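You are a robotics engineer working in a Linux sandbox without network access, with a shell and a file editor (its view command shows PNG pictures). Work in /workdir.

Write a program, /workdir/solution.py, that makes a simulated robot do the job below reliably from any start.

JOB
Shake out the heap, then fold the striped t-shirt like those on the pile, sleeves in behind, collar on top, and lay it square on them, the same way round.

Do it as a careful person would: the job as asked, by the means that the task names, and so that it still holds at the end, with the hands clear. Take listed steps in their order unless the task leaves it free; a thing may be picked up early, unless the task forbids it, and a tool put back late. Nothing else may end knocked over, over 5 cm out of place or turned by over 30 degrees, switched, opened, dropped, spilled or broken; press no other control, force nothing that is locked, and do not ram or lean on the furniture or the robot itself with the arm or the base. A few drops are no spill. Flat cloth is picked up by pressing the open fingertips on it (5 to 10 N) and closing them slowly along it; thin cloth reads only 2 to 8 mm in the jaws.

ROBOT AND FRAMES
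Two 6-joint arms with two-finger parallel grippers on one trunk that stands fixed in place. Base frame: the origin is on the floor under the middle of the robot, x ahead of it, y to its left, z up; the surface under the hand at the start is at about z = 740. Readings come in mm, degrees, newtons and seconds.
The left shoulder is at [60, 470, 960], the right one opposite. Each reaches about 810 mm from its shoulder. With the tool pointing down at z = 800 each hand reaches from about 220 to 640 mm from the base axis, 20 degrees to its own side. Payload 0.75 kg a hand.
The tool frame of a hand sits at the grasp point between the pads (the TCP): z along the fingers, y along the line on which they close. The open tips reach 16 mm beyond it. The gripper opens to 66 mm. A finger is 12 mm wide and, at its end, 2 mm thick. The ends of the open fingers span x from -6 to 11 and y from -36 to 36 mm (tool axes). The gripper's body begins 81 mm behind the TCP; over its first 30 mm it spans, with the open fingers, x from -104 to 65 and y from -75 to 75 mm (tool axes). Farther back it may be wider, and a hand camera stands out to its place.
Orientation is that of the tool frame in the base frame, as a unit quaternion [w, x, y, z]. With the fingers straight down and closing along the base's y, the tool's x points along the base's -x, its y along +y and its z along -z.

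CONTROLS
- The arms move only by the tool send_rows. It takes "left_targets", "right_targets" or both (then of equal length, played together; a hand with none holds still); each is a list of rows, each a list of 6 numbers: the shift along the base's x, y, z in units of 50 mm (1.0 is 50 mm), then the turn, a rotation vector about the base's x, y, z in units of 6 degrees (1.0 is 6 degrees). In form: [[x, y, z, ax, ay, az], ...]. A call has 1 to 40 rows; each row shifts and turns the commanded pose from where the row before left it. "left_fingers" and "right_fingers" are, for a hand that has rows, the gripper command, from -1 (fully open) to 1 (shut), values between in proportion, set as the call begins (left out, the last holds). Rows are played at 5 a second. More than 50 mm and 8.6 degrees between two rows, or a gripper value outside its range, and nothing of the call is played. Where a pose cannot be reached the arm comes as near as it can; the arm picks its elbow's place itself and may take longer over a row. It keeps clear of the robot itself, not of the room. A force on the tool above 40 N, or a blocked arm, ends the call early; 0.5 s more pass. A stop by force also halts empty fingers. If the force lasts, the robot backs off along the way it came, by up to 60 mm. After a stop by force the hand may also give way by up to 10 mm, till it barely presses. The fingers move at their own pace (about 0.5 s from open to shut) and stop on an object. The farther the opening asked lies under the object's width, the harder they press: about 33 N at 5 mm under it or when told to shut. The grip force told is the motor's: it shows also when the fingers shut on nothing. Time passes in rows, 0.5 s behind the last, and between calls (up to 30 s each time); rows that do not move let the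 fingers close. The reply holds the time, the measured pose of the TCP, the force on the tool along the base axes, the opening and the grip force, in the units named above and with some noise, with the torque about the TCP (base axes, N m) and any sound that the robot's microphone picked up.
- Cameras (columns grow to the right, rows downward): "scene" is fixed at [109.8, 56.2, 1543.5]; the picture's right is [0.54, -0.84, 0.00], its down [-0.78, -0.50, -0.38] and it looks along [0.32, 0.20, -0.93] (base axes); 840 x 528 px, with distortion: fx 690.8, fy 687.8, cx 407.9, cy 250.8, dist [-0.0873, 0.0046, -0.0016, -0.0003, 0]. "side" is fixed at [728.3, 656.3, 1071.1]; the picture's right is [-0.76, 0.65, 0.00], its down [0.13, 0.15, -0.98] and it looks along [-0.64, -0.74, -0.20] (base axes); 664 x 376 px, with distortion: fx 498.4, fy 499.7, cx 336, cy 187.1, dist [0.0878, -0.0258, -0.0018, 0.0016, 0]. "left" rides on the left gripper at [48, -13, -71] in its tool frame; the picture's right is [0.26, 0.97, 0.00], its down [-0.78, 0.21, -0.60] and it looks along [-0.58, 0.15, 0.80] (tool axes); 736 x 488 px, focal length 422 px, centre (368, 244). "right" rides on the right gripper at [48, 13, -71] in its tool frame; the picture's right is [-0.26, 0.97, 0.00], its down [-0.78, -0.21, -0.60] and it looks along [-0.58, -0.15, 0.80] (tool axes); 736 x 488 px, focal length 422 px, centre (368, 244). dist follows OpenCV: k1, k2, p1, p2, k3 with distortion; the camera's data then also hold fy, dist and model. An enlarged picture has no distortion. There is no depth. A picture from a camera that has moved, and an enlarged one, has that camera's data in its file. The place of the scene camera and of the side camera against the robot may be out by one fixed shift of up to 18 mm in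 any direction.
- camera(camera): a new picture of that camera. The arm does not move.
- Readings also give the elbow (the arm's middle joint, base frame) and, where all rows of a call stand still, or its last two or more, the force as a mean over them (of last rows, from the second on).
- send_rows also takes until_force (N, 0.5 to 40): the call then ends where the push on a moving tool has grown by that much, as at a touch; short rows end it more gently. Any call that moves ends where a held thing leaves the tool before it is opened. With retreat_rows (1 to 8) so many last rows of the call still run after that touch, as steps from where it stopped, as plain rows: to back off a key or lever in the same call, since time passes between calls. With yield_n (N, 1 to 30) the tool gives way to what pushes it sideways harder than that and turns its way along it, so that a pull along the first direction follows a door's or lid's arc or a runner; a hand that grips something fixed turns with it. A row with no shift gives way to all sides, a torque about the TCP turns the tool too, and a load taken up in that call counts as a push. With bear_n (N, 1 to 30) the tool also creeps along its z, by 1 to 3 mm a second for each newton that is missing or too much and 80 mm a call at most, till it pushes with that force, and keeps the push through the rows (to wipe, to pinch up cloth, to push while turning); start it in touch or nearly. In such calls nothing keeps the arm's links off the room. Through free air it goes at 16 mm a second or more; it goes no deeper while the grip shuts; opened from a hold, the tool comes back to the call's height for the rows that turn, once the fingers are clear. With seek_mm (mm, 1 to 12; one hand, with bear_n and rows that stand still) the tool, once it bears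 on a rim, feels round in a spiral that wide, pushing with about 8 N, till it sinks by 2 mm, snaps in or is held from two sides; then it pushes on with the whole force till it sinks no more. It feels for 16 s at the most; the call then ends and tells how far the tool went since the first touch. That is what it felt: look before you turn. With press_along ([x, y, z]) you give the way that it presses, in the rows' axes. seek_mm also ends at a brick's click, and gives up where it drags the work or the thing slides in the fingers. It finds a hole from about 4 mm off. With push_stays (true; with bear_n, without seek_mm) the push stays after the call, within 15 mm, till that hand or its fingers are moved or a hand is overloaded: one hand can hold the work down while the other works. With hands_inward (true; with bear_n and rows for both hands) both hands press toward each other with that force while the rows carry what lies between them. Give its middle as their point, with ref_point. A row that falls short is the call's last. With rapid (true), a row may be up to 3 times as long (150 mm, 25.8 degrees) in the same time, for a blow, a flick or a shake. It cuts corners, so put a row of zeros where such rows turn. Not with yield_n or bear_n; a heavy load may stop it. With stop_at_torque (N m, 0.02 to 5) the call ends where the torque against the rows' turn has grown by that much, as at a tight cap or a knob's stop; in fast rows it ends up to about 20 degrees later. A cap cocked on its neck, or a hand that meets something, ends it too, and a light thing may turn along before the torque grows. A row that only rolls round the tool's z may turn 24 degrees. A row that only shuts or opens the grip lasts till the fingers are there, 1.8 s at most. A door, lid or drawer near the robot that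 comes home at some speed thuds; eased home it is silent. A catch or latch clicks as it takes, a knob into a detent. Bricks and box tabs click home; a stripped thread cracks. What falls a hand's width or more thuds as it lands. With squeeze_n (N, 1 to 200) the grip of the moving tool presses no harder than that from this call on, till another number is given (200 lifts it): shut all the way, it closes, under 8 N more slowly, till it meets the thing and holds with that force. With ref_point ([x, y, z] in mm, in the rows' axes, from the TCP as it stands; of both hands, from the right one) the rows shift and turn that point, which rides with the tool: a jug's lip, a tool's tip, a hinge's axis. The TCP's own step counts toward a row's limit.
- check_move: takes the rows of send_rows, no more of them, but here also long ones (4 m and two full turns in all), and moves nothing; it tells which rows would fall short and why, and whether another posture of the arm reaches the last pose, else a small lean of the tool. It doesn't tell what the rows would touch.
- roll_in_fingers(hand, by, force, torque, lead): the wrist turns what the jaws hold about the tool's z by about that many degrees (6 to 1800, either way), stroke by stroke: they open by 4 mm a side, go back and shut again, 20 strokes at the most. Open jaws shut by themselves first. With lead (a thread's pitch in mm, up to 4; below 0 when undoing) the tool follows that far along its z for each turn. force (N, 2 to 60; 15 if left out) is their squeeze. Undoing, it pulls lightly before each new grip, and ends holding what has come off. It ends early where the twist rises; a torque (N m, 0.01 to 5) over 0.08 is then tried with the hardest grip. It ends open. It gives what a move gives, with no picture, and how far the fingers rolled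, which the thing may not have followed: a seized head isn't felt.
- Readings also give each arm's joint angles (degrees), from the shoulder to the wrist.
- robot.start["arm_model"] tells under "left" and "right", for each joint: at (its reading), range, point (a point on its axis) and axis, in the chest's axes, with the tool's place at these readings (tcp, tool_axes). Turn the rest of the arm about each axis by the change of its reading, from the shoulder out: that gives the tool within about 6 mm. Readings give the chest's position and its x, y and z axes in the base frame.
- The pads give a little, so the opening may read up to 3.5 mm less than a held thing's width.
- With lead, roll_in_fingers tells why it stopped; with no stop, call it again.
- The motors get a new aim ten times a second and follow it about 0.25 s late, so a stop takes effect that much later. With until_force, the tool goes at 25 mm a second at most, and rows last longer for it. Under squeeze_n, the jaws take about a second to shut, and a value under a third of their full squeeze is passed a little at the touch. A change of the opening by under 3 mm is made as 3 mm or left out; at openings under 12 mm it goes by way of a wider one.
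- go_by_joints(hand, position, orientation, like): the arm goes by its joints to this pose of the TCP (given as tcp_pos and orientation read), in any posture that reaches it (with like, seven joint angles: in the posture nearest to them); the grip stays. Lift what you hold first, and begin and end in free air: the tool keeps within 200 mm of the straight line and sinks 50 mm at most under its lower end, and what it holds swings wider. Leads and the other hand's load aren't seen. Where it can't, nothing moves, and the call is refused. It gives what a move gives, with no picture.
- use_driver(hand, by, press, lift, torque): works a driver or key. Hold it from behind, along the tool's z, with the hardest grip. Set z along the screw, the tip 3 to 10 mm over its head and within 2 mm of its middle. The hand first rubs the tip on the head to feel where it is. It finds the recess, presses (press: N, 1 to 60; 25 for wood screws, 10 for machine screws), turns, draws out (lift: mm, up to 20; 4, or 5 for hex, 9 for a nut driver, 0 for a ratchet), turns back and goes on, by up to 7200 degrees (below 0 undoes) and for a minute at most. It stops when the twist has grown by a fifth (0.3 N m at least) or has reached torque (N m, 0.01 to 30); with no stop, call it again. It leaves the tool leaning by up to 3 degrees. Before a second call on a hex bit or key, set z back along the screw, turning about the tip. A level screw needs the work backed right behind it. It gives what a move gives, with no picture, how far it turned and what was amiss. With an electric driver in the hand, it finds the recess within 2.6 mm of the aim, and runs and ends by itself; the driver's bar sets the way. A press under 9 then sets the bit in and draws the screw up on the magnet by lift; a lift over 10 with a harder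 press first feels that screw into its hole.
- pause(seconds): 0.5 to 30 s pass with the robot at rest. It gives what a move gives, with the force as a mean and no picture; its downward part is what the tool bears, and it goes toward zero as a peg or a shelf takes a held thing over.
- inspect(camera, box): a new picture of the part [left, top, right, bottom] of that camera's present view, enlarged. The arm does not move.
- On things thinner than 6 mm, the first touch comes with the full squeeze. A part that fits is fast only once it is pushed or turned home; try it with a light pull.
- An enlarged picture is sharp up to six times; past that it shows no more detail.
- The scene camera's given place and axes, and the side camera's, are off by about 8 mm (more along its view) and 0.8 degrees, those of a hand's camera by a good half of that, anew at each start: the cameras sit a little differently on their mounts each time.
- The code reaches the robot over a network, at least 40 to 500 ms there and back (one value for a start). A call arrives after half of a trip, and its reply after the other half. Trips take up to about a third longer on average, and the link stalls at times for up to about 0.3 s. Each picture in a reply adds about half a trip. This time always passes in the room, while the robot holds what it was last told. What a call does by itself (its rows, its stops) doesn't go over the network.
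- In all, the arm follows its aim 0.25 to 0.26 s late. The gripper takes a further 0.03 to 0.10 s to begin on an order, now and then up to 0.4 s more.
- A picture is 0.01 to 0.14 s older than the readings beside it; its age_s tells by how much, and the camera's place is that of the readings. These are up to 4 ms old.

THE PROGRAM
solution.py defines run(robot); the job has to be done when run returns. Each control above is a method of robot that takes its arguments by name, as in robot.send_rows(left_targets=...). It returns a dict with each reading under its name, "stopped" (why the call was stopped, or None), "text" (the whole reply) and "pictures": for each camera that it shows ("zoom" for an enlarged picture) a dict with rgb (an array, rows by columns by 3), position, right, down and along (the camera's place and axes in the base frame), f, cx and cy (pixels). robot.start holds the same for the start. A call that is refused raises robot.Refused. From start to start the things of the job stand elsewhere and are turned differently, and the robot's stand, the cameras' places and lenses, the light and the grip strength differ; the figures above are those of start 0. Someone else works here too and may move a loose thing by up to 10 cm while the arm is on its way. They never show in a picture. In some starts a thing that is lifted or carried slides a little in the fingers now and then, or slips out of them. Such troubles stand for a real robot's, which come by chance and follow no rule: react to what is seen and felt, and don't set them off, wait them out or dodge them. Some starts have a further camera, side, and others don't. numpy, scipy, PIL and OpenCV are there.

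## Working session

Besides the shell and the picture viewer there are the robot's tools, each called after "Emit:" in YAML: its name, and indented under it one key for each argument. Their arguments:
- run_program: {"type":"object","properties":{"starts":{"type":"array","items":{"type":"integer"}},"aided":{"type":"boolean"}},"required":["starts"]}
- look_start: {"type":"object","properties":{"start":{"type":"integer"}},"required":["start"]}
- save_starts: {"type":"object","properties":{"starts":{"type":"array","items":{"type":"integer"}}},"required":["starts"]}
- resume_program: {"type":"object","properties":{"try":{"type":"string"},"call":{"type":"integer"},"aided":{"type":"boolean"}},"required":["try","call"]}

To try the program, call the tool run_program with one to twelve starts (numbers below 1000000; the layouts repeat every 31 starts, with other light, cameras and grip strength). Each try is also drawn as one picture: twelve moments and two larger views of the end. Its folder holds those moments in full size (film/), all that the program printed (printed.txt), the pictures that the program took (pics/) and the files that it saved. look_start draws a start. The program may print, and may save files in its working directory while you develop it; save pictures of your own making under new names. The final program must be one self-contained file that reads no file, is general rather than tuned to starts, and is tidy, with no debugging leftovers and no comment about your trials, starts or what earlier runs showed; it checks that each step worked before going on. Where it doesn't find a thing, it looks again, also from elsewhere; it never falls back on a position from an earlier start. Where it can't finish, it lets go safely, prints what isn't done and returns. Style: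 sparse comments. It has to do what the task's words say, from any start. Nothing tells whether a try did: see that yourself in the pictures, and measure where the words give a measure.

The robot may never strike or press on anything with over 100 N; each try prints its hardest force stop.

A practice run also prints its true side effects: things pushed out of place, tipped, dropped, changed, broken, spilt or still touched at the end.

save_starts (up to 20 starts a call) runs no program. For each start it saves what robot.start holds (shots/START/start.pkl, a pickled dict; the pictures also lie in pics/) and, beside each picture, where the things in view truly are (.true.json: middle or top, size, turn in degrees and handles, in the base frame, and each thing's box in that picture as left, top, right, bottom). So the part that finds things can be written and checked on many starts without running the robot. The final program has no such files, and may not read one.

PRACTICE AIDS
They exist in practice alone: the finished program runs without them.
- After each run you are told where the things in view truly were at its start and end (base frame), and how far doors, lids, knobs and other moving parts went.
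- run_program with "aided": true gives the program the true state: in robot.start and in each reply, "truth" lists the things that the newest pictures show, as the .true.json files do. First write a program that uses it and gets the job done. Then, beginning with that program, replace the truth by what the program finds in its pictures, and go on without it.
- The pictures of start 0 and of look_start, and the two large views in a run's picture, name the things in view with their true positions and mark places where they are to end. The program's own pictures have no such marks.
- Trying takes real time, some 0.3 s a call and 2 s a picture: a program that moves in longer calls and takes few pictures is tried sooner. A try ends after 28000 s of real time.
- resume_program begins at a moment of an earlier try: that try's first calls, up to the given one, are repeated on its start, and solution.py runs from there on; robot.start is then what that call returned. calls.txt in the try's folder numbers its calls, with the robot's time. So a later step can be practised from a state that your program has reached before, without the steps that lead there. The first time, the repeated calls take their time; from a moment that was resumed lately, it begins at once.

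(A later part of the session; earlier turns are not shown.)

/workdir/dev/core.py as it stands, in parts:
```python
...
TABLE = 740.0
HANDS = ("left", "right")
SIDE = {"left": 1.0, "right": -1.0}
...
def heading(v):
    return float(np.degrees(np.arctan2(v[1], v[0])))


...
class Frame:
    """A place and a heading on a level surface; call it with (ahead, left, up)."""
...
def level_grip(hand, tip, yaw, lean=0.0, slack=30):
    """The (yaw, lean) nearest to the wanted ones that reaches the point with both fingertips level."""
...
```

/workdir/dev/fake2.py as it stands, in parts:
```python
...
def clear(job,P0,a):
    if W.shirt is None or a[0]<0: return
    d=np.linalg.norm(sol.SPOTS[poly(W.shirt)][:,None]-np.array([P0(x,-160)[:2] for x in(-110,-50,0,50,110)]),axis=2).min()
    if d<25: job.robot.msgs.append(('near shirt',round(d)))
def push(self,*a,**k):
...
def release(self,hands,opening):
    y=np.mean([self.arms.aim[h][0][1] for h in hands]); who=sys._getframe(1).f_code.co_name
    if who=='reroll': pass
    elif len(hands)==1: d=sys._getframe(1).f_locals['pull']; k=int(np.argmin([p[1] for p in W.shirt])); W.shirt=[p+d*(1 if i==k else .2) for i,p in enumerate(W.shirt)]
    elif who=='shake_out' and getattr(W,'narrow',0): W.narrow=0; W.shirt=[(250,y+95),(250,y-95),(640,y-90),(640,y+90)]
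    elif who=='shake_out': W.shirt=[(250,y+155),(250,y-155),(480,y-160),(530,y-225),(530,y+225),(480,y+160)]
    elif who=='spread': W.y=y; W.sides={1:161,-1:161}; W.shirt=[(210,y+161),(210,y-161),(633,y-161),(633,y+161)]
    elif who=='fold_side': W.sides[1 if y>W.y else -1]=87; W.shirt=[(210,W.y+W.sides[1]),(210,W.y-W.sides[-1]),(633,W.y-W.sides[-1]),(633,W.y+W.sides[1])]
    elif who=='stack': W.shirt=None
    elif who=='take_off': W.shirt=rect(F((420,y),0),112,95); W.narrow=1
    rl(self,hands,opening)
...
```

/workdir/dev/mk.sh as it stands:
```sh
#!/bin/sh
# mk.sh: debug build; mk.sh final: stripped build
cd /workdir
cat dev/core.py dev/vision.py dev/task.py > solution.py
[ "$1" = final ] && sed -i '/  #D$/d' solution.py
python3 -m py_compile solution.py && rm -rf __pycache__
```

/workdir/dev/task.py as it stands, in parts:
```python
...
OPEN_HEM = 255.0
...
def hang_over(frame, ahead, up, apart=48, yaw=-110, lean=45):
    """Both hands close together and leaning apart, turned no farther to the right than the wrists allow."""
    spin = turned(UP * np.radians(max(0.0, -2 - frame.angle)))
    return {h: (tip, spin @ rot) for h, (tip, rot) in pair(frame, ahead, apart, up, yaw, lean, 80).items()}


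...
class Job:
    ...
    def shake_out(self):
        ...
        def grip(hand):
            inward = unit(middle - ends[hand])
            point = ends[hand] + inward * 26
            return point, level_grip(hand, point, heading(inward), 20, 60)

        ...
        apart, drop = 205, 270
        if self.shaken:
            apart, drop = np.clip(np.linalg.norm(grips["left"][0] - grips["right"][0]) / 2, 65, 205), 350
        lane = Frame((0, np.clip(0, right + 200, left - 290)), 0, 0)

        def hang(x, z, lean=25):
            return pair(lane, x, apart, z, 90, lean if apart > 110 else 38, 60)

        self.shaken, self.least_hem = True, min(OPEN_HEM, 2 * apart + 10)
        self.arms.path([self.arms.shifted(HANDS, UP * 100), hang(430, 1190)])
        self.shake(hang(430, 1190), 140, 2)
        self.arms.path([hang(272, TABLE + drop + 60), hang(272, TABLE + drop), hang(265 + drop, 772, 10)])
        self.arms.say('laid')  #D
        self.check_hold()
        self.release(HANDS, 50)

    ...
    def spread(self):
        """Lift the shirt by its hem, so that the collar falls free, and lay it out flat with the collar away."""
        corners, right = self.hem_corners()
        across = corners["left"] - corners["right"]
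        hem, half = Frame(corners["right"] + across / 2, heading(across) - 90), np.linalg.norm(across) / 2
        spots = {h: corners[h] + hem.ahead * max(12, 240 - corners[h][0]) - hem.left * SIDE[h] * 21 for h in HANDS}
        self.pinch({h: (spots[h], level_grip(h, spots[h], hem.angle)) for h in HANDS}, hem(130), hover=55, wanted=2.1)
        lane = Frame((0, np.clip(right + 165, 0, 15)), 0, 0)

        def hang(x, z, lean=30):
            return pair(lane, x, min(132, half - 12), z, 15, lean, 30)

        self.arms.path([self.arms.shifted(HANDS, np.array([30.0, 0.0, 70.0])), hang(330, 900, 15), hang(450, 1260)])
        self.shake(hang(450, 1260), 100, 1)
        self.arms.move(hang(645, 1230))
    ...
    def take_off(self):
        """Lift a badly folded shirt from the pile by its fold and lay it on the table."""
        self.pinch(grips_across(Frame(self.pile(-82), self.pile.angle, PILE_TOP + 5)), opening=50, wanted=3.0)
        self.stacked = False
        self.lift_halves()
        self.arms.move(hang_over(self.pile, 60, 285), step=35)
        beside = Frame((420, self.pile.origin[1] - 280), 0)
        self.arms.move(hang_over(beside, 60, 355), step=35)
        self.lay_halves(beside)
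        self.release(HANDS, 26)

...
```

```bash
cd /workdir; python3 - <<'E'
def sub(f,old,new,cnt=1):
    s=open(f).read(); assert s.count(old)>=1,(f,old); assert cnt==0 or s.count(old)==cnt,(old,s.count(old)); open(f,'w').write(s.replace(old,new))
T='dev/task.py'
sub(T,'beside = Frame((420, self.pile.origin[1] - 280), 0)','beside = Frame((420, self.pile.origin[1] - 280), 0, TABLE + 28)')
sub(T,'hang_over(beside, 60, 355)','hang_over(beside, 60, 325)')
sub(T,'min(OPEN_HEM, 2 * apart + 10)','np.clip(2 * apart + 10, 185, OPEN_HEM)')
sub(T,'''        spots = {h: corners[h] + hem.ahead * max(12, 240 - corners[h][0]) - hem.left * SIDE[h] * 21 for h in HANDS}
''','''        inset = min(21, half - 86)
        spots = {h: corners[h] + hem.ahead * max(12, 240 - corners[h][0]) - hem.left * SIDE[h] * inset for h in HANDS}
''')
sub(T,'min(132, half - 12)','min(132, half - inset + 6)')
E
dev/mk.sh; python3 dev/fake2.py 2>&1 | grep -v "still folded" | cut -c1-150 | grep -v calls | sed 's/^ *[0-9]* //' | sed -E "s/\(-?[0-9]+,[^)]*\)//g; s/near shirt.*/near shirt/" | sort | uniq -c | sort -rn | head -20
```

```text
     26 near shirt
     17 ['_send', 'pinch', 'spread', 'attempt'] {'gap': }
     17 ['_send', 'fingers', 'pinch', 'spread', 'attempt'] {'gap': }
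     16 ['_send', 'spread', 'attempt', 'fold_and_stack'] {'gap': }
     14 spread: the hem does not lie open
     14 ['_send', 'shake_out', 'attempt', 'fold_and_stack'] {'j7': }
     14 ['_send', 'fingers', 'pinch', 'shake_out', 'attempt'] {'j7': }
      8 ['_send', 'look_closely', 'shake_out', 'attempt'] {'j5': , 'low': }
      6 ['_send', 'pinch', 'shake_out', 'attempt'] {'low': , 'j5': , 'j7': (-5
      6 ['_send', 'look_closely', 'shake_out', 'attempt'] {'j5': , 'j7': , '
      5 ['_send', 'pinch', 'shake_out', 'attempt'] {'low': , 'j5': , 'j6': 
      4 ['_send', 'look_closely', 'shake_out', 'attempt'] {'j7': }
      2 ['_send', 'take_off', 'attempt'] {'j7': }
      2 ['_send', 'pinch', 'shake_out', 'attempt'] {'low': , 'j5': , 'j6':
      1 ['_send', 'pinch', 'take_off', 'attempt'] {'j7': }
      1 ['_send', 'pinch', 'shake_out', 'attempt'] {'low': , 'j5': , 'j7': (-
      1 ['_send', 'look_closely', 'shake_out', 'attempt'] {'j5': , 'j7': , 
      1 ['_send', 'lift_halves', 'take_off', 'attempt'] {'j7': }
      1 ['_send', 'lay_halves', 'stack', 'attempt'] {'j6': }
      1 ['_send', 'fingers', 'pinch', 'take_off', 'attempt'] {'j7': }
```

```bash
cd /workdir; python3 dev/fake2.py 0 1 3 5 6 11 2>&1 | grep -v "still folded" | grep -v "near shirt" | grep -v "'gap'" | cut -c1-260 | head -30
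```

```text
spread: the hem does not lie open
0 calls 170 t 427 (392,506 @6.0) [(387,475 @-2.5), (338,213 @3.5), (332,384 @-5.9), (335,213 @0.8), (405,473 @-2.0), (398,508 @11.9), (385,547 @9.0), (380,484 @14.2)]
     97 ['_send', 'look_closely', 'shake_out', 'attempt'] {'j5': (-60, 'l', 601, 102, 873, 'lean', 76), 'j7': (-3, 'r', 619, -110, 790, 'lean', 47), 'low': (695, 'l', 601, 102, 773, 'lean', 76), 'j6': (7, 'r', 619, -110, 790, 'lean', 47)}
     98 ['_send', 'pinch', 'shake_out', 'attempt'] {'low': (714, 'l', 604, 95, 776, 'lean', 69), 'j5': (-60, 'l', 604, 95, 776, 'lean', 69), 'j7': (-5, 'l', 616, 68, 791, 'lean', 39), 'j6': (4, 'l', 610, 82, 784, 'lean', 54)}
     99 ['_send', 'fingers', 'pinch', 'shake_out', 'attempt'] {'j7': (-5, 'l', 610, 68, 733, 'lean', 32)}
     100 ['_send', 'shake_out', 'attempt', 'fold_and_stack'] {'j7': (-5, 'l', 610, 68, 766, 'lean', 32)}
spread: the hem does not lie open
1 calls 171 t 426 (331,319 @-22.0) [(328,381 @1.2), (341,213 @-1.2), (334,383 @6.2), (335,354 @0.4), (324,215 @9.0), (330,311 @-25.2), (336,381 @-19.2), (315,342 @-21.8)]
     97 ['_send', 'look_closely', 'shake_out', 'attempt'] {'j5': (-60, 'l', 601, 98, 873, 'lean', 76), 'j7': (-3, 'r', 621, -113, 791, 'lean', 45), 'low': (695, 'l', 601, 98, 773, 'lean', 76)}
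     98 ['_send', 'pinch', 'shake_out', 'attempt'] {'low': (714, 'l', 604, 91, 776, 'lean', 69), 'j5': (-60, 'l', 604, 91, 776, 'lean', 69), 'j7': (-5, 'l', 619, 57, 795, 'lean', 32), 'j6': (4, 'l', 610, 78, 784, 'lean', 54)}
     99 ['_send', 'fingers', 'pinch', 'shake_out', 'attempt'] {'j7': (-5, 'l', 610, 64, 733, 'lean', 32)}
     100 ['_send', 'shake_out', 'attempt', 'fold_and_stack'] {'j7': (-5, 'l', 610, 64, 766, 'lean', 32)}
3 calls 179 t 442 (423,316 @-19.0) [(418,421 @-1.0), (410,467 @0.5), (333,213 @-4.6), (331,385 @5.1), (323,206 @1.4), (403,439 @-7.4), (436,491 @-15.4), (433,312 @-22.0)]
spread: the hem does not lie open
5 calls 152 t 371 (375,437 @-5.0) [(350,216 @-0.7), (360,387 @4.4), (333,218 @-0.1), (364,438 @-4.8)]
     92 ['_send', 'look_closely', 'shake_out', 'attempt'] {'j5': (-60, 'l', 601, 105, 873, 'lean', 76), 'j7': (-5, 'r', 617, -108, 789, 'lean', 50), 'low': (695, 'l', 601, 105, 773, 'lean', 76), 'j6': (2, 'r', 617, -108, 789, 'lean', 50)}
     93 ['_send', 'pinch', 'shake_out', 'attempt'] {'low': (715, 'l', 604, 99, 776, 'lean', 69), 'j5': (-60, 'l', 604, 99, 776, 'lean', 69), 'j7': (-5, 'l', 613, 79, 787, 'lean', 47), 'j6': (5, 'l', 610, 85, 784, 'lean', 54)}
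     94 ['_send', 'fingers', 'pinch', 'shake_out', 'attempt'] {'j7': (-4, 'l', 610, 72, 733, 'lean', 32)}
     95 ['_send', 'shake_out', 'attempt', 'fold_and_stack'] {'j7': (-4, 'l', 610, 72, 833, 'lean', 32)}
6 calls 170 t 412 (391,466 @17.0) [(401,420 @2.7), (366,218 @0.9), (357,385 @2.8), (335,211 @-3.1), (390,504 @-0.3), (392,469 @22.8)]
spread: the hem does not lie open
11 calls 152 t 375 (328,597 @-5.0) [(329,226 @-2.6), (341,384 @4.7), (343,227 @2.8), (333,596 @-3.4)]
     62 ['_send', 'take_off', 'attempt'] {'j7': (5, 'r', 346, 180, 971, 'lean', 45)}
     92 ['_send', 'look_closely', 'shake_out', 'attempt'] {'j5': (-60, 'l', 601, 102, 873, 'lean', 76), 'j7': (-3, 'r', 619, -110, 790, 'lean', 47), 'low': (695, 'l', 601, 102, 773, 'lean', 76), 'j6': (7, 'r', 619, -110, 790, 'lean', 47)}
     93 ['_send', 'pinch', 'shake_out', 'attempt'] {'low': (714, 'l', 604, 95, 776, 'lean', 69), 'j5': (-60, 'l', 604, 95, 776, 'lean', 69), 'j7': (-5, 'l', 616, 68, 791, 'lean', 39), 'j6': (4, 'l', 610, 82, 784, 'lean', 54)}
     94 ['_send', 'fingers', 'pinch', 'shake_out', 'attempt'] {'j7': (-5, 'l', 610, 68, 733, 'lean', 32)}
     95 ['_send', 'shake_out', 'attempt', 'fold_and_stack'] {'j7': (-5, 'l', 610, 68, 766, 'lean', 32)}
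```

```bash
cd /workdir; python3 - <<'E'
def sub(f,old,new,cnt=1):
    s=open(f).read(); assert s.count(old)>=1,(f,old); assert cnt==0 or s.count(old)==cnt,(old,s.count(old)); open(f,'w').write(s.replace(old,new))
T='dev/task.py'
sub(T,'level_grip(hand, point, heading(inward), 20, 60)','level_grip(hand, point, -65 * SIDE[hand] if self.shaken else heading(inward), 20, 60)')
s=open('dev/fake2.py').read()
s=s.replace("W.shirt=[(250,y+95),(250,y-95),(640,y-90),(640,y+90)]","W.shirt=[(250,y+105),(250,y-105),(640,y-90),(640,y+90)]").replace("if d<25:","if d<5:")
open('dev/fake2.py','w').write(s)
E
dev/mk.sh; python3 dev/fake2.py 0 1 3 5 6 11 12 26 2>&1 | grep -v "still folded" | cut -c1-200 | head -40
```

```text
0 calls 170 t 410 (392,506 @6.0) [(381,483 @-0.7), (331,212 @-1.1), (339,384 @-1.2), (327,218 @0.3), (379,557 @4.2), (402,508 @9.4)]
     90 ['_send', 'pinch', 'spread', 'attempt'] {'gap': (22,)}
     91 ['_send', 'fingers', 'pinch', 'spread', 'attempt'] {'gap': (22,)}
     92 ['_send', 'spread', 'attempt', 'fold_and_stack'] {'gap': (22,)}
1 calls 170 t 405 (331,319 @-22.0) [(339,380 @-1.1), (333,215 @2.3), (334,389 @-2.5), (331,213 @-3.7), (326,271 @-7.4), (329,319 @-18.9)]
     90 ['_send', 'pinch', 'spread', 'attempt'] {'gap': (22,)}
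     91 ['_send', 'fingers', 'pinch', 'spread', 'attempt'] {'gap': (22,)}
     92 ['_send', 'spread', 'attempt', 'fold_and_stack'] {'gap': (22,)}
3 calls 184 t 452 (423,316 @-19.0) [(417,420 @3.3), (404,467 @10.6), (411,418 @1.8), (367,209 @2.6), (360,392 @-1.9), (350,213 @0.7), (404,383 @-15.1), (430,424 @-12.4), (420,318 @-12.9)]
     100 ['_send', 'pinch', 'spread', 'attempt'] {'gap': (22,)}
     101 ['_send', 'fingers', 'pinch', 'spread', 'attempt'] {'gap': (22,)}
     102 ['_send', 'spread', 'attempt', 'fold_and_stack'] {'gap': (22,)}
5 calls 161 t 383 (375,437 @-5.0) [(340,215 @3.3), (338,384 @-4.4), (327,220 @-3.1), (367,428 @-3.3)]
     85 ['_send', 'pinch', 'spread', 'attempt'] {'gap': (22,)}
     86 ['_send', 'fingers', 'pinch', 'spread', 'attempt'] {'gap': (22,)}
     87 ['_send', 'spread', 'attempt', 'fold_and_stack'] {'gap': (22,)}
6 calls 179 t 438 (391,466 @17.0) [(402,420 @-4.6), (351,215 @-0.1), (352,387 @-0.8), (347,210 @-2.0), (404,403 @-2.8), (399,468 @11.2), (371,516 @15.9), (366,464 @17.5)]
     90 ['_send', 'pinch', 'spread', 'attempt'] {'gap': (22,)}
     91 ['_send', 'fingers', 'pinch', 'spread', 'attempt'] {'gap': (22,)}
     92 ['_send', 'spread', 'attempt', 'fold_and_stack'] {'gap': (22,)}
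11 calls 161 t 388 (328,597 @-5.0) [(336,228 @-6.5), (347,385 @-1.8), (339,230 @1.6), (337,597 @-2.6)]
     59 ['_send', 'pinch', 'take_off', 'attempt'] {'j7': (4, 'r', 241, 189, 946, 'lean', 33)}
     60 ['_send', 'fingers', 'pinch', 'take_off', 'attempt'] {'j7': (6, 'r', 241, 189, 809, 'lean', 28)}
     62 ['_send', 'take_off', 'attempt'] {'j7': (5, 'r', 358, 178, 1003, 'lean', 47)}
     76 ['_send', 'pinch', 'shake_out', 'attempt'] {'gap': (24,)}
     85 ['_send', 'pinch', 'spread', 'attempt'] {'gap': (22,)}
     86 ['_send', 'fingers', 'pinch', 'spread', 'attempt'] {'gap': (22,)}
     87 ['_send', 'spread', 'attempt', 'fold_and_stack'] {'gap': (22,)}
12 calls 188 t 465 (364,334 @-24.0) [(364,420 @-4.4), (339,215 @0.5), (327,389 @-0.8), (338,216 @-2.1), (347,267 @-1.5), (369,331 @-22.2), (376,398 @-26.2), (338,353 @-24.5), (377,395 @-28.5), (355,32
     90 ['_send', 'pinch', 'spread', 'attempt'] {'gap': (22,)}
     91 ['_send', 'fingers', 'pinch', 'spread', 'attempt'] {'gap': (22,)}
     92 ['_send', 'spread', 'attempt', 'fold_and_stack'] {'gap': (22,)}
26 calls 186 t 454 (364,568 @16.0) [(365,508 @-0.7), (358,226 @0.8), (338,387 @0.8), (342,223 @-3.4), (404,481 @-7.6), (384,561 @16.1), (361,621 @16.2), (359,580 @23.1)]
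     88 ['_send', 'pinch', 'shake_out', 'attempt'] {'gap': (24,)}
     97 ['_send', 'pinch', 'spread', 'attempt'] {'gap': (22,)}
     98 ['_send', 'fingers', 'pinch', 'spread', 'attempt'] {'gap': (22,)}
     99 ['_send', 'spread', 'attempt', 'fold_and_stack'] {'gap': (22,)}
```

```bash
cd /workdir; sed -i 's/Frame(self.pile(-82), self.pile.angle, PILE_TOP + 5)/Frame(self.pile(-82), max(self.pile.angle, -2), PILE_TOP + 5)/' dev/task.py; dev/mk.sh; python3 dev/fake2.py 11 | tail -6 | cut -c1-160
```

```text
11 calls 165 t 399 (328,597 @-5.0) [(330,228 @-3.0), (330,382 @1.0), (339,230 @3.5), (337,564 @-2.3), (334,595 @-6.1)]
     62 ['_send', 'take_off', 'attempt'] {'j7': (5, 'r', 349, 180, 971, 'lean', 45)}
     76 ['_send', 'pinch', 'shake_out', 'attempt'] {'gap': (24,)}
     85 ['_send', 'pinch', 'spread', 'attempt'] {'gap': (22,)}
     86 ['_send', 'fingers', 'pinch', 'spread', 'attempt'] {'gap': (22,)}
     87 ['_send', 'spread', 'attempt', 'fold_and_stack'] {'gap': (22,)}
```

Emit:
run_program:
  starts: [221,212,200,201,204,205,209,210,213,217,220,224]

```text
start 221: the program ran to its end; ended at 252 s after 138 calls; force stops 3, the hardest at 41 N; side effects: none; picture: runs/031_start221/film.png
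truly, at the start (base frame, mm): striped t-shirt middle [432.0, 158.0, 772.0], its own corners (two of the hem, then the upper outer ends) [[355.0, 141.0, 741.0], [425.0, 160.0, 741.0], [497.0, 68.0, 741.0], [366.0, 225.0, 741.0]], the middle of its top edge [519.0, 149.0, 745.0], 20% lying open; yo-yo middle [240.0, -270.0, 755.0], turned 90.0 degrees; green shorts middle [423.0, -369.0, 768.0], its own corners (two of the hem, then the upper outer ends) [[377.0, -352.0, 741.0], [404.0, -461.0, 741.0], [454.0, -422.0, 743.0], [471.0, -385.0, 741.0]], the middle of its top edge [543.0, -380.0, 756.0], 25% lying open; folded red t-shirt middle [385.0, 489.0, 801.0], turned -106.0 degrees; whistle middle [213.0, -391.0, 749.0], turned -98.0 degrees; folded grey t-shirt middle [387.0, 480.0, 780.0], turned -105.0 degrees; folded yellow t-shirt middle [388.0, 489.0, 759.0], turned -107.0 degrees
truly, at the end (base frame, mm): striped t-shirt middle [463.0, 3.0, 749.0], its own corners (two of the hem, then the upper outer ends) [[533.0, -134.0, 749.0], [494.0, -117.0, 742.0], [274.0, -60.0, 741.0], [588.0, 136.0, 752.0]], the middle of its top edge [357.0, 148.0, 742.0], 64% lying open; folded red t-shirt middle [385.0, 489.0, 801.0], turned -106.0 degrees; folded grey t-shirt middle [387.0, 480.0, 780.0], turned -105.0 degrees; folded yellow t-shirt middle [388.0, 489.0, 759.0], turned -107.0 degrees; t-shirt board middle [388.0, 487.0, 744.0], turned -106.0 degrees; green shorts middle [423.0, -369.0, 768.0], its own corners (two of the hem, then the upper outer ends) [[377.0, -352.0, 741.0], [404.0, -461.0, 741.0], [454.0, -422.0, 743.0], [471.0, -385.0, 741.0]], the middle of its top edge [543.0, -380.0, 756.0], 25% lying open; whistle middle [213.0, -391.0, 749.0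], turned -98.0 degrees
shake_out: a move was cut short (stopped in row 4 (right hand): the held thing left the tool; the commanded pose is now the measured one)
spread: the hem does not lie open
spread: a move was cut short (stopped in row 16 (left hand): the force on the tool passed its limit at 40 N (the readings are from after the stop) (hand on the other arm); the commanded pose is now the measured one)
spread: a move was cut short (stopped in row 16 (right hand): the force on the tool passed its limit at 40 N (the readings are from after the stop) (hand on the other arm); the commanded pose is now the measured one)
spread: a move was cut short (stopped in row 16 (left hand): the force on the tool passed its limit at 41 N (the readings are from after the stop) (hand on the other arm); the commanded pose is now the measured one)
spread: the hem does not lie open
spread: the hem does not lie open
Not done: the shirt is not folded and on the pile.

start 212: the program ran to its end; ended at 586 s after 263 calls; force stops 1, the hardest at 40 N; side effects: none; picture: runs/031_start212/film.png
truly, at the start (base frame, mm): striped t-shirt middle [454.0, 227.0, 772.0], its own corners (two of the hem, then the upper outer ends) [[377.0, 207.0, 741.0], [447.0, 229.0, 741.0], [522.0, 140.0, 741.0], [385.0, 291.0, 741.0]], the middle of its top edge [541.0, 222.0, 745.0], 20% lying open; folded red t-shirt middle [360.0, 568.0, 801.0], turned -74.0 degrees; yo-yo middle [240.0, -170.0, 755.0], turned 90.0 degrees; folded grey t-shirt middle [366.0, 566.0, 780.0], turned -74.0 degrees; folded yellow t-shirt middle [363.0, 569.0, 759.0], turned -75.0 degrees; green shorts middle [423.0, -269.0, 768.0], its own corners (two of the hem, then the upper outer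 ends) [[378.0, -252.0, 741.0], [404.0, -361.0, 741.0], [454.0, -322.0, 743.0], [471.0, -285.0, 741.0]], the middle of its top edge [543.0, -279.0, 756.0], 25% lying open; t-shirt board middle [364.0, 568.0, 744.0], turned -74.0 degrees; whistle middle [213.0, -291.0, 749.0], turned -98.0 degrees
truly, at the end (base frame, mm): striped t-shirt middle [484.0, 22.0, 750.0], its own corners (two of the hem, then the upper outer ends) [[441.0, -135.0, 742.0], [278.0, 67.0, 751.0], [469.0, 37.0, 751.0], [562.0, -97.0, 744.0]], the middle of its top edge [596.0, 124.0, 741.0], 59% lying open; folded red t-shirt middle [366.0, 572.0, 801.0], turned -70.0 degrees; folded grey t-shirt middle [375.0, 568.0, 780.0], turned -70.0 degrees; folded yellow t-shirt middle [372.0, 573.0, 759.0], turned -71.0 degrees; t-shirt board middle [376.0, 574.0, 744.0], turned -70.0 degrees; green shorts middle [423.0, -269.0, 768.0], its own corners (two of the hem, then the upper outer ends) [[378.0, -252.0, 741.0], [404.0, -361.0, 741.0], [454.0, -322.0, 743.0], [471.0, -285.0, 741.0]], the middle of its top edge [543.0, -279.0, 756.0], 25% lying open
fold_side: a move was cut short (out of reach)
fold_side: the fingers did not catch the cloth
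spread: the hem does not lie open
shake_out: the fingers did not catch the cloth
spread: the hem does not lie open
Not done: the shirt is not folded and on the pile.

start 200: the program ran to its end; ended at 477 s after 219 calls; force stops 0; side effects: none; picture: runs/031_start200/film.png
truly, at the start (base frame, mm): striped t-shirt middle [441.0, 166.0, 772.0], its own corners (two of the hem, then the upper outer ends) [[369.0, 132.0, 741.0], [434.0, 167.0, 741.0], [524.0, 92.0, 741.0], [362.0, 217.0, 741.0]], the middle of its top edge [528.0, 176.0, 745.0], 20% lying open; folded red t-shirt middle [328.0, 558.0, 801.0], turned -97.0 degrees; folded grey t-shirt middle [331.0, 548.0, 780.0], turned -97.0 degrees; folded yellow t-shirt middle [331.0, 558.0, 759.0], turned -98.0 degrees; t-shirt board middle [331.0, 557.0, 744.0], turned -97.0 degrees; yo-yo middle [240.0, -220.0, 755.0], turned 90.0 degrees; green shorts middle [423.0, -319.0, 768.0], its own corners (two of the hem, then the upper outer ends) [[377.0, -302.0, 741.0], [404.0, -411.0, 741.0], [454.0, -372.0, 743.0], [471.0, -335.0, 741.0]], the middle of its top edge [543.0, -330.0, 756.0], 25% lying open; whistle middle [213.0, -341.0, 749.0], turned -98.0 degrees
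truly, at the end (base frame, mm): striped t-shirt middle [310.0, 556.0, 828.0], its own corners (two of the hem, then the upper outer ends) [[395.0, 546.0, 816.0], [385.0, 522.0, 823.0], [344.0, 561.0, 828.0], [362.0, 568.0, 833.0]], the middle of its top edge [423.0, 555.0, 821.0], 28% lying open; folded red t-shirt middle [319.0, 559.0, 801.0], turned -99.0 degrees; folded grey t-shirt middle [326.0, 547.0, 780.0], turned -98.0 degrees; folded yellow t-shirt middle [326.0, 558.0, 759.0], turned -99.0 degrees; t-shirt board middle [325.0, 561.0, 744.0], turned -100.0 degrees; green shorts middle [423.0, -319.0, 768.0], its own corners (two of the hem, then the upper outer ends) [[377.0, -302.0, 741.0], [404.0, -411.0, 741.0], [454.0, -372.0, 743.0], [471.0, -335.0, 741.0]], the middle of its top edge [543.0, -330.0, 756.0], 25% lying open; whistle middle [213.0, -341.0, 749.0], turned -98.0 degrees
spread: the hem's corners are still folded under

start 201: the program ran to its end; ended at 567 s after 242 calls; force stops 1, the hardest at 40 N; side effects: none; picture: runs/031_start201/film.png
truly, at the start (base frame, mm): striped t-shirt middle [468.0, 139.0, 772.0], its own corners (two of the hem, then the upper outer ends) [[390.0, 155.0, 741.0], [463.0, 144.0, 741.0], [491.0, 31.0, 741.0], [434.0, 228.0, 741.0]], the middle of its top edge [544.0, 96.0, 745.0], 21% lying open; folded red t-shirt middle [388.0, 566.0, 801.0], turned -107.0 degrees; yo-yo middle [240.0, -170.0, 755.0], turned 90.0 degrees; folded grey t-shirt middle [390.0, 557.0, 780.0], turned -106.0 degrees; folded yellow t-shirt middle [391.0, 565.0, 759.0], turned -108.0 degrees; t-shirt board middle [391.0, 564.0, 744.0], turned -107.0 degrees; green shorts middle [423.0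, -269.0, 768.0], its own corners (two of the hem, then the upper outer ends) [[377.0, -252.0, 741.0], [404.0, -361.0, 741.0], [454.0, -322.0, 743.0], [471.0, -285.0, 741.0]], the middle of its top edge [543.0, -280.0, 756.0], 25% lying open; whistle middle [213.0, -291.0, 749.0], turned -98.0 degrees
truly, at the end (base frame, mm): striped t-shirt middle [370.0, 579.0, 831.0], its own corners (two of the hem, then the upper outer ends) [[427.0, 585.0, 813.0], [388.0, 533.0, 815.0], [403.0, 543.0, 827.0], [423.0, 592.0, 832.0]], the middle of its top edge [496.0, 550.0, 806.0], 28% lying open; folded red t-shirt middle [377.0, 577.0, 801.0], turned -102.0 degrees; folded grey t-shirt middle [383.0, 566.0, 780.0], turned -102.0 degrees; folded yellow t-shirt middle [384.0, 578.0, 759.0], turned -103.0 degrees; t-shirt board middle [386.0, 574.0, 744.0], turned -101.0 degrees; green shorts middle [423.0, -269.0, 768.0], its own corners (two of the hem, then the upper outer ends) [[377.0, -252.0, 741.0], [404.0, -361.0, 741.0], [454.0, -322.0, 743.0], [471.0, -285.0, 741.0]], the middle of its top edge [543.0, -280.0, 756.0], 25% lying open
spread: the hem's corners are still folded under
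fetch_pile: a move was cut short (stopped in row 20 (left hand): the force on the tool passed its limit at 40 N (the readings are from after the stop); the commanded pose is now the measured one)

start 204: the program ran to its end; ended at 523 s after 238 calls; force stops 0; side effects: none; picture: runs/031_start204/film.png
truly, at the start (base frame, mm): striped t-shirt middle [482.0, 136.0, 772.0], its own corners (two of the hem, then the upper outer ends) [[404.0, 121.0, 741.0], [475.0, 138.0, 741.0], [543.0, 44.0, 741.0], [418.0, 205.0, 741.0]], the middle of its top edge [568.0, 124.0, 745.0], 21% lying open; yo-yo middle [240.0, -270.0, 755.0], turned 90.0 degrees; folded red t-shirt middle [386.0, 500.0, 801.0], turned -106.0 degrees; green shorts middle [423.0, -369.0, 768.0], its own corners (two of the hem, then the upper outer ends) [[377.0, -352.0, 741.0], [404.0, -461.0, 741.0], [454.0, -422.0, 743.0], [471.0, -385.0, 741.0]], the middle of its top edge [543.0, -380.0, 756.0], 25% lying open; folded grey t-shirt middle [388.0, 491.0, 780.0], turned -105.0 degrees; folded yellow t-shirt middle [389.0, 499.0, 759.0], turned -107.0 degrees; t-shirt board middle [389.0, 498.0, 744.0], turned -106.0 degrees; whistle middle [213.0, -391.0, 749.0], turned -98.0 degrees
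truly, at the end (base frame, mm): striped t-shirt middle [367.0, 504.0, 830.0], its own corners (two of the hem, then the upper outer ends) [[450.0, 487.0, 823.0], [415.0, 428.0, 816.0], [396.0, 490.0, 832.0], [395.0, 510.0, 843.0]], the middle of its top edge [472.0, 491.0, 819.0], 26% lying open; folded red t-shirt middle [382.0, 503.0, 801.0], turned -102.0 degrees; folded grey t-shirt middle [389.0, 490.0, 780.0], turned -102.0 degrees; folded yellow t-shirt middle [389.0, 501.0, 759.0], turned -103.0 degrees; t-shirt board middle [390.0, 503.0, 744.0], turned -102.0 degrees; green shorts middle [423.0, -369.0, 768.0], its own corners (two of the hem, then the upper outer ends) [[377.0, -352.0, 741.0], [404.0, -461.0, 741.0], [454.0, -422.0, 743.0], [471.0, -385.0, 741.0]], the middle of its top edge [543.0, -380.0, 756.0], 25% lying open; whistle middle [213.0, -391.0, 749.0], turned -98.0 degrees
shake_out: a move was cut short (stopped in row 5 (right hand): the held thing left the tool; the commanded pose is now the measured one)
spread: the hem's corners are still folded under

start 205: the program ran to its end; ended at 502 s after 263 calls; force stops 4, the hardest at 40 N; side effects: none; picture: runs/031_start205/film.png
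truly, at the start (base frame, mm): striped t-shirt middle [460.0, 116.0, 772.0], its own corners (two of the hem, then the upper outer ends) [[389.0, 80.0, 741.0], [452.0, 117.0, 741.0], [545.0, 45.0, 741.0], [379.0, 164.0, 741.0]], the middle of its top edge [546.0, 129.0, 745.0], 21% lying open; yo-yo middle [240.0, -270.0, 755.0], turned 90.0 degrees; folded red t-shirt middle [335.0, 479.0, 801.0], turned -102.0 degrees; green shorts middle [423.0, -369.0, 768.0], its own corners (two of the hem, then the upper outer ends) [[378.0, -352.0, 741.0], [404.0, -461.0, 741.0], [454.0, -422.0, 743.0], [471.0, -385.0, 741.0]], the middle of its top edge [543.0, -379.0, 756.0], 25% lying open; folded grey t-shirt middle [337.0, 467.0, 780.0], turned -102.0 degrees; folded yellow t-shirt middle [337.0, 478.0, 759.0], turned -103.0 degrees; t-shirt board middle [338.0, 477.0, 744.0], turned -102.0 degrees
truly, at the end (base frame, mm): striped t-shirt middle [420.0, -11.0, 746.0], its own corners (two of the hem, then the upper outer ends) [[621.0, 142.0, 741.0], [638.0, -153.0, 744.0], [327.0, -173.0, 747.0], [316.0, 164.0, 741.0]], the middle of its top edge [238.0, -13.0, 742.0], 85% lying open; folded red t-shirt middle [341.0, 475.0, 801.0], turned -101.0 degrees; folded grey t-shirt middle [347.0, 480.0, 780.0], turned -96.0 degrees; folded yellow t-shirt middle [353.0, 524.0, 759.0], turned -97.0 degrees; t-shirt board middle [356.0, 474.0, 744.0], turned -102.0 degrees; green shorts middle [423.0, -369.0, 768.0], its own corners (two of the hem, then the upper outer ends) [[378.0, -352.0, 741.0], [404.0, -461.0, 741.0], [454.0, -422.0, 743.0], [471.0, -385.0, 741.0]], the middle of its top edge [543.0, -379.0, 756.0], 25% lying open
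fetch_pile: a move was cut short (stopped in row 24 (left hand): the force on the tool passed its limit at 40 N (the readings are from after the stop); the commanded pose is now the measured one)
shake_out: the cloth slipped from the fingers
shake_out: the fingers did not catch the cloth
shake_out: a move was cut short (stopped in row 5 (left hand): the force on the tool passed its limit at 40 N (the readings are from after the stop) (hand on the other arm); the commanded pose is now the measured one)
shake_out: a move was cut short (stopped in row 3 (right hand): the force on the tool passed its limit at 40 N (the readings are from after the stop) (hand on the other arm); the commanded pose is now the measured one)
spread: the hem's corners are still folded under
spread: the hem does not lie open
Not done: the shirt is not folded and on the pile.

start 209: the program ran to its end; ended at 478 s after 220 calls; force stops 1, the hardest at 40 N; side effects: none; picture: runs/031_start209/film.png
truly, at the start (base frame, mm): striped t-shirt middle [480.0, 105.0, 772.0], its own corners (two of the hem, then the upper outer ends) [[402.0, 93.0, 741.0], [473.0, 108.0, 741.0], [539.0, 11.0, 741.0], [418.0, 176.0, 741.0]], the middle of its top edge [566.0, 90.0, 745.0], 21% lying open; folded red t-shirt middle [366.0, 518.0, 801.0], turned -118.0 degrees; folded grey t-shirt middle [365.0, 516.0, 780.0], turned -117.0 degrees; yo-yo middle [240.0, -220.0, 755.0], turned 90.0 degrees; folded yellow t-shirt middle [369.0, 517.0, 759.0], turned -119.0 degrees; t-shirt board middle [369.0, 516.0, 744.0], turned -118.0 degrees; green shorts middle [423.0, -319.0, 768.0], its own corners (two of the hem, then the upper outer ends) [[378.0, -302.0, 741.0], [404.0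, -411.0, 741.0], [454.0, -372.0, 743.0], [471.0, -335.0, 741.0]], the middle of its top edge [543.0, -329.0, 756.0], 25% lying open; whistle middle [213.0, -341.0, 749.0], turned -98.0 degrees
truly, at the end (base frame, mm): striped t-shirt middle [380.0, 531.0, 829.0], its own corners (two of the hem, then the upper outer ends) [[413.0, 401.0, 813.0], [394.0, 467.0, 852.0], [481.0, 422.0, 820.0], [442.0, 504.0, 828.0]], the middle of its top edge [395.0, 549.0, 845.0], 29% lying open; folded red t-shirt middle [392.0, 502.0, 801.0], turned -126.0 degrees; folded grey t-shirt middle [396.0, 495.0, 780.0], turned -125.0 degrees; folded yellow t-shirt middle [401.0, 497.0, 759.0], turned -126.0 degrees; t-shirt board middle [396.0, 506.0, 744.0], turned -120.0 degrees; green shorts middle [423.0, -319.0, 768.0], its own corners (two of the hem, then the upper outer ends) [[378.0, -302.0, 741.0], [404.0, -411.0, 741.0], [454.0, -372.0, 743.0], [471.0, -335.0, 741.0]], the middle of its top edge [543.0, -329.0, 756.0], 25% lying open; whistle middle [213.0, -341.0, 749.0], turned -98.0 degrees
fold_side: the fingers did not catch the cloth

start 210: the program ran to its end; ended at 519 s after 229 calls; force stops 0; side effects: none; picture: runs/031_start210/film.png
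truly, at the start (base frame, mm): striped t-shirt middle [503.0, -156.0, 772.0], its own corners (two of the hem, then the upper outer ends) [[424.0, -161.0, 741.0], [496.0, -152.0, 741.0], [553.0, -254.0, 741.0], [447.0, -79.0, 741.0]], the middle of its top edge [587.0, -177.0, 745.0], 21% lying open; yo-yo middle [290.0, -470.0, 755.0], turned 90.0 degrees; folded red t-shirt middle [351.0, 278.0, 801.0], turned -90.0 degrees; folded grey t-shirt middle [357.0, 274.0, 780.0], turned -90.0 degrees; folded yellow t-shirt middle [354.0, 278.0, 759.0], turned -91.0 degrees; green shorts middle [473.0, -569.0, 768.0], its own corners (two of the hem, then the upper outer ends) [[427.0, -552.0, 741.0], [454.0, -661.0, 741.0], [504.0, -622.0, 743.0], [521.0, -585.0, 741.0]], the middle of its top edge [593.0, -580.0, 756.0], 25% lying open; t-shirt board middle [355.0, 277.0, 744.0], turned -90.0 degrees; whistle middle [263.0, -591.0, 749.0], turned -98.0 degrees
truly, at the end (base frame, mm): striped t-shirt middle [339.0, 257.0, 827.0], its own corners (two of the hem, then the upper outer ends) [[399.0, 264.0, 834.0], [418.0, 206.0, 822.0], [384.0, 237.0, 836.0], [381.0, 283.0, 822.0]], the middle of its top edge [455.0, 262.0, 813.0], 29% lying open; whistle middle [263.0, -591.0, 749.0], turned -98.0 degrees; yo-yo middle [290.0, -470.0, 755.0], turned 90.0 degrees; green shorts middle [473.0, -569.0, 768.0], its own corners (two of the hem, then the upper outer ends) [[427.0, -552.0, 741.0], [454.0, -661.0, 741.0], [504.0, -622.0, 743.0], [521.0, -585.0, 741.0]], the middle of its top edge [593.0, -580.0, 756.0], 25% lying open; folded red t-shirt middle [353.0, 255.0, 801.0], turned -87.0 degrees; folded grey t-shirt middle [364.0, 254.0, 780.0], turned -86.0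 degrees; folded yellow t-shirt middle [360.0, 256.0, 759.0], turned -88.0 degrees
spread: the hem's corners are still folded under

start 213: the program ran to its end; ended at 601 s after 286 calls; force stops 3, the hardest at 40 N; side effects: none; picture: runs/031_start213/film.png
truly, at the start (base frame, mm): striped t-shirt middle [453.0, 12.0, 772.0], its own corners (two of the hem, then the upper outer ends) [[374.0, 21.0, 741.0], [447.0, 17.0, 741.0], [484.0, -94.0, 741.0], [412.0, 97.0, 741.0]], the middle of its top edge [531.0, -25.0, 745.0], 20% lying open; yo-yo middle [240.0, -320.0, 755.0], turned 90.0 degrees; folded red t-shirt middle [394.0, 439.0, 801.0], turned -65.0 degrees; green shorts middle [423.0, -419.0, 768.0], its own corners (two of the hem, then the upper outer ends) [[378.0, -402.0, 741.0], [404.0, -511.0, 741.0], [454.0, -472.0, 743.0], [471.0, -435.0, 741.0]], the middle of its top edge [543.0, -429.0, 756.0], 25% lying open; folded grey t-shirt middle [400.0, 432.0, 780.0], turned -65.0 degrees; folded yellow t-shirt middle [397.0, 441.0, 759.0], turned -66.0 degrees; t-shirt board middle [398.0, 440.0, 744.0], turned -66.0 degrees
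truly, at the end (base frame, mm): striped t-shirt middle [380.0, 444.0, 830.0], its own corners (two of the hem, then the upper outer ends) [[438.0, 491.0, 817.0], [487.0, 430.0, 818.0], [407.0, 454.0, 818.0], [399.0, 451.0, 834.0]], the middle of its top edge [472.0, 497.0, 813.0], 27% lying open; folded red t-shirt middle [387.0, 456.0, 801.0], turned -60.0 degrees; folded grey t-shirt middle [396.0, 450.0, 780.0], turned -60.0 degrees; folded yellow t-shirt middle [393.0, 458.0, 759.0], turned -62.0 degrees; t-shirt board middle [394.0, 461.0, 744.0], turned -62.0 degrees; green shorts middle [423.0, -419.0, 768.0], its own corners (two of the hem, then the upper outer ends) [[378.0, -402.0, 741.0], [404.0, -511.0, 741.0], [454.0, -472.0, 743.0], [471.0, -435.0, 741.0]], the middle of its top edge [543.0, -429.0, 756.0], 25% lying open; yo-yo middle [240.0, -320.0, 755.0], turned 90.0 degrees
spread: the hem's corners are still folded under
fetch_pile: a move was cut short (stopped in row 9 (left hand): the force on the tool passed its limit at 40 N (the readings are from after the stop); the commanded pose is now the measured one)
put_pile_back: a move was cut short (stopped in row 15 (left hand): the force on the tool passed its limit at 40 N (the readings are from after the stop); the commanded pose is now the measured one)
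put_pile_back: a move was cut short (stopped in row 9 (left hand): the force on the tool passed its limit at 40 N (the readings are from after the stop); the commanded pose is now the measured one)

start 217: the program ran to its end; ended at 599 s after 272 calls; force stops 3, the hardest at 45 N; side effects: kid tee is still touched; picture: runs/031_start217/film.png
truly, at the start (base frame, mm): striped t-shirt middle [434.0, 156.0, 772.0], its own corners (two of the hem, then the upper outer ends) [[356.0, 174.0, 741.0], [428.0, 161.0, 741.0], [453.0, 47.0, 741.0], [403.0, 246.0, 741.0]], the middle of its top edge [507.0, 110.0, 745.0], 21% lying open; folded red t-shirt middle [388.0, 506.0, 801.0], turned -84.0 degrees; folded grey t-shirt middle [395.0, 507.0, 780.0], turned -83.0 degrees; yo-yo middle [240.0, -220.0, 755.0], turned 90.0 degrees; folded yellow t-shirt middle [391.0, 507.0, 759.0], turned -85.0 degrees; t-shirt board middle [392.0, 506.0, 744.0], turned -84.0 degrees; green shorts middle [423.0, -319.0, 768.0], its own corners (two of the hem, then the upper outer ends) [[377.0, -302.0, 741.0], [404.0, -411.0, 741.0], [454.0, -372.0, 743.0], [471.0, -335.0, 741.0]], the middle of its top edge [543.0, -330.0, 756.0], 25% lying open; whistle middle [213.0, -341.0, 749.0], turned -98.0 degrees
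truly, at the end (base frame, mm): striped t-shirt middle [369.0, -4.0, 756.0], its own corners (two of the hem, then the upper outer ends) [[166.0, 82.0, 743.0], [242.0, 25.0, 742.0], [492.0, -46.0, 741.0], [465.0, 23.0, 743.0]], the middle of its top edge [543.0, -9.0, 755.0], 30% lying open; folded red t-shirt middle [390.0, 514.0, 801.0], turned -89.0 degrees; folded grey t-shirt middle [404.0, 514.0, 780.0], turned -87.0 degrees; folded yellow t-shirt middle [402.0, 517.0, 759.0], turned -88.0 degrees; t-shirt board middle [406.0, 511.0, 744.0], turned -87.0 degrees; green shorts middle [423.0, -319.0, 768.0], its own corners (two of the hem, then the upper outer ends) [[377.0, -302.0, 741.0], [404.0, -411.0, 741.0], [454.0, -372.0, 743.0], [471.0, -335.0, 741.0]], the middle of its top edge [543.0, -330.0, 756.0], 25% lying open; whistle middle [213.0, -341.0, 749.0], turned -98.0 degrees
stack: a move was cut short (out of reach)
stack: the shirt is not folded to a straight strip
spread: the hem's corners are still folded under
spread: the hem does not lie open
spread: the shirt does not lie flat
spread: the shirt does not lie flat
fold_side: a move was cut short (out of reach)
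fold_side: the fingers did not catch the cloth
Not done: the shirt is not folded and on the pile.

start 220: the program ran to its end; ended at 532 s after 223 calls; force stops 0; side effects: none; picture: runs/031_start220/film.png
truly, at the start (base frame, mm): striped t-shirt middle [446.0, -143.0, 772.0], its own corners (two of the hem, then the upper outer ends) [[367.0, -148.0, 741.0], [439.0, -139.0, 741.0], [496.0, -241.0, 741.0], [390.0, -66.0, 741.0]], the middle of its top edge [530.0, -165.0, 745.0], 21% lying open; folded red t-shirt middle [420.0, 318.0, 801.0], turned -109.0 degrees; folded grey t-shirt middle [421.0, 311.0, 780.0], turned -108.0 degrees; yo-yo middle [290.0, -470.0, 755.0], turned 90.0 degrees; green shorts middle [473.0, -569.0, 768.0], its own corners (two of the hem, then the upper outer ends) [[427.0, -552.0, 741.0], [454.0, -661.0, 741.0], [504.0, -622.0, 743.0], [521.0, -585.0, 741.0]], the middle of its top edge [593.0, -580.0, 756.0], 25% lying open; folded yellow t-shirt middle [423.0, 317.0, 759.0], turned -110.0 degrees; t-shirt board middle [423.0, 316.0, 744.0], turned -109.0 degrees; whistle middle [263.0, -591.0, 749.0], turned -98.0 degrees
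truly, at the end (base frame, mm): striped t-shirt middle [422.0, 320.0, 830.0], its own corners (two of the hem, then the upper outer ends) [[501.0, 327.0, 833.0], [437.0, 254.0, 824.0], [481.0, 294.0, 840.0], [498.0, 344.0, 823.0]], the middle of its top edge [543.0, 291.0, 813.0], 28% lying open; whistle middle [263.0, -591.0, 749.0], turned -98.0 degrees; yo-yo middle [290.0, -470.0, 755.0], turned 90.0 degrees; green shorts middle [473.0, -569.0, 768.0], its own corners (two of the hem, then the upper outer ends) [[427.0, -552.0, 741.0], [454.0, -661.0, 741.0], [504.0, -622.0, 743.0], [521.0, -585.0, 741.0]], the middle of its top edge [593.0, -580.0, 756.0], 25% lying open; folded red t-shirt middle [434.0, 309.0, 801.0], turned -113.0 degrees; folded grey t-shirt middle [439.0, 304.0, 780.0], turned -113.0 degrees; folded yellow t-shirt middle [441.0, 306.0, 759.0], turned -114.0 degrees; t-shirt board middle [435.0, 313.0, 744.0], turned -114.0 degrees

start 224: the program ran to its end; ended at 420 s after 288 calls; force stops 0; side effects: none; picture: runs/031_start224/film.png
truly, at the start (base frame, mm): striped t-shirt middle [498.0, -82.0, 772.0], its own corners (two of the hem, then the upper outer ends) [[419.0, -89.0, 741.0], [491.0, -78.0, 741.0], [551.0, -178.0, 741.0], [440.0, -7.0, 741.0]], the middle of its top edge [582.0, -101.0, 745.0], 20% lying open; folded red t-shirt middle [373.0, 262.0, 801.0], turned -90.0 degrees; folded grey t-shirt middle [379.0, 259.0, 780.0], turned -89.0 degrees; yo-yo middle [290.0, -470.0, 755.0], turned 90.0 degrees; folded yellow t-shirt middle [376.0, 263.0, 759.0], turned -90.0 degrees; t-shirt board middle [376.0, 262.0, 744.0], turned -90.0 degrees; green shorts middle [473.0, -569.0,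 768.0], its own corners (two of the hem, then the upper outer ends) [[427.0, -552.0, 741.0], [454.0, -661.0, 741.0], [504.0, -622.0, 743.0], [521.0, -585.0, 741.0]], the middle of its top edge [593.0, -580.0, 756.0], 25% lying open; whistle middle [263.0, -591.0, 749.0], turned -98.0 degrees
truly, at the end (base frame, mm): striped t-shirt middle [354.0, 244.0, 829.0], its own corners (two of the hem, then the upper outer ends) [[405.0, 276.0, 828.0], [430.0, 207.0, 824.0], [415.0, 247.0, 829.0], [390.0, 264.0, 832.0]], the middle of its top edge [460.0, 245.0, 798.0], 27% lying open; yo-yo middle [290.0, -470.0, 755.0], turned 90.0 degrees; whistle middle [263.0, -591.0, 749.0], turned -98.0 degrees; green shorts middle [473.0, -569.0, 768.0], its own corners (two of the hem, then the upper outer ends) [[427.0, -552.0, 741.0], [454.0, -661.0, 741.0], [504.0, -622.0, 743.0], [521.0, -585.0, 741.0]], the middle of its top edge [593.0, -580.0, 756.0], 25% lying open; folded red t-shirt middle [340.0, 230.0, 801.0], turned -84.0 degrees
stack: the shirt is not in sight
stack: the shirt is not in sight
make_room: the pile is not in sight
make_room: the pile is not in sight
make_room: the pile is not in sight
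make_room: the pile is not in sight
make_room: the pile is not in sight
make_room: the pile is not in sight
make_room: the pile is not in sight
make_room: the pile is not in sight
make_room: the pile is not in sight
Not done: the shirt is not folded and on the pile.
put_pile_back: the pile is not in sight
put_pile_back: the pile is not in sight
put_pile_back: the pile is not in sight
Not done: the pile is not back in its place, as the pile is not in sight.
```

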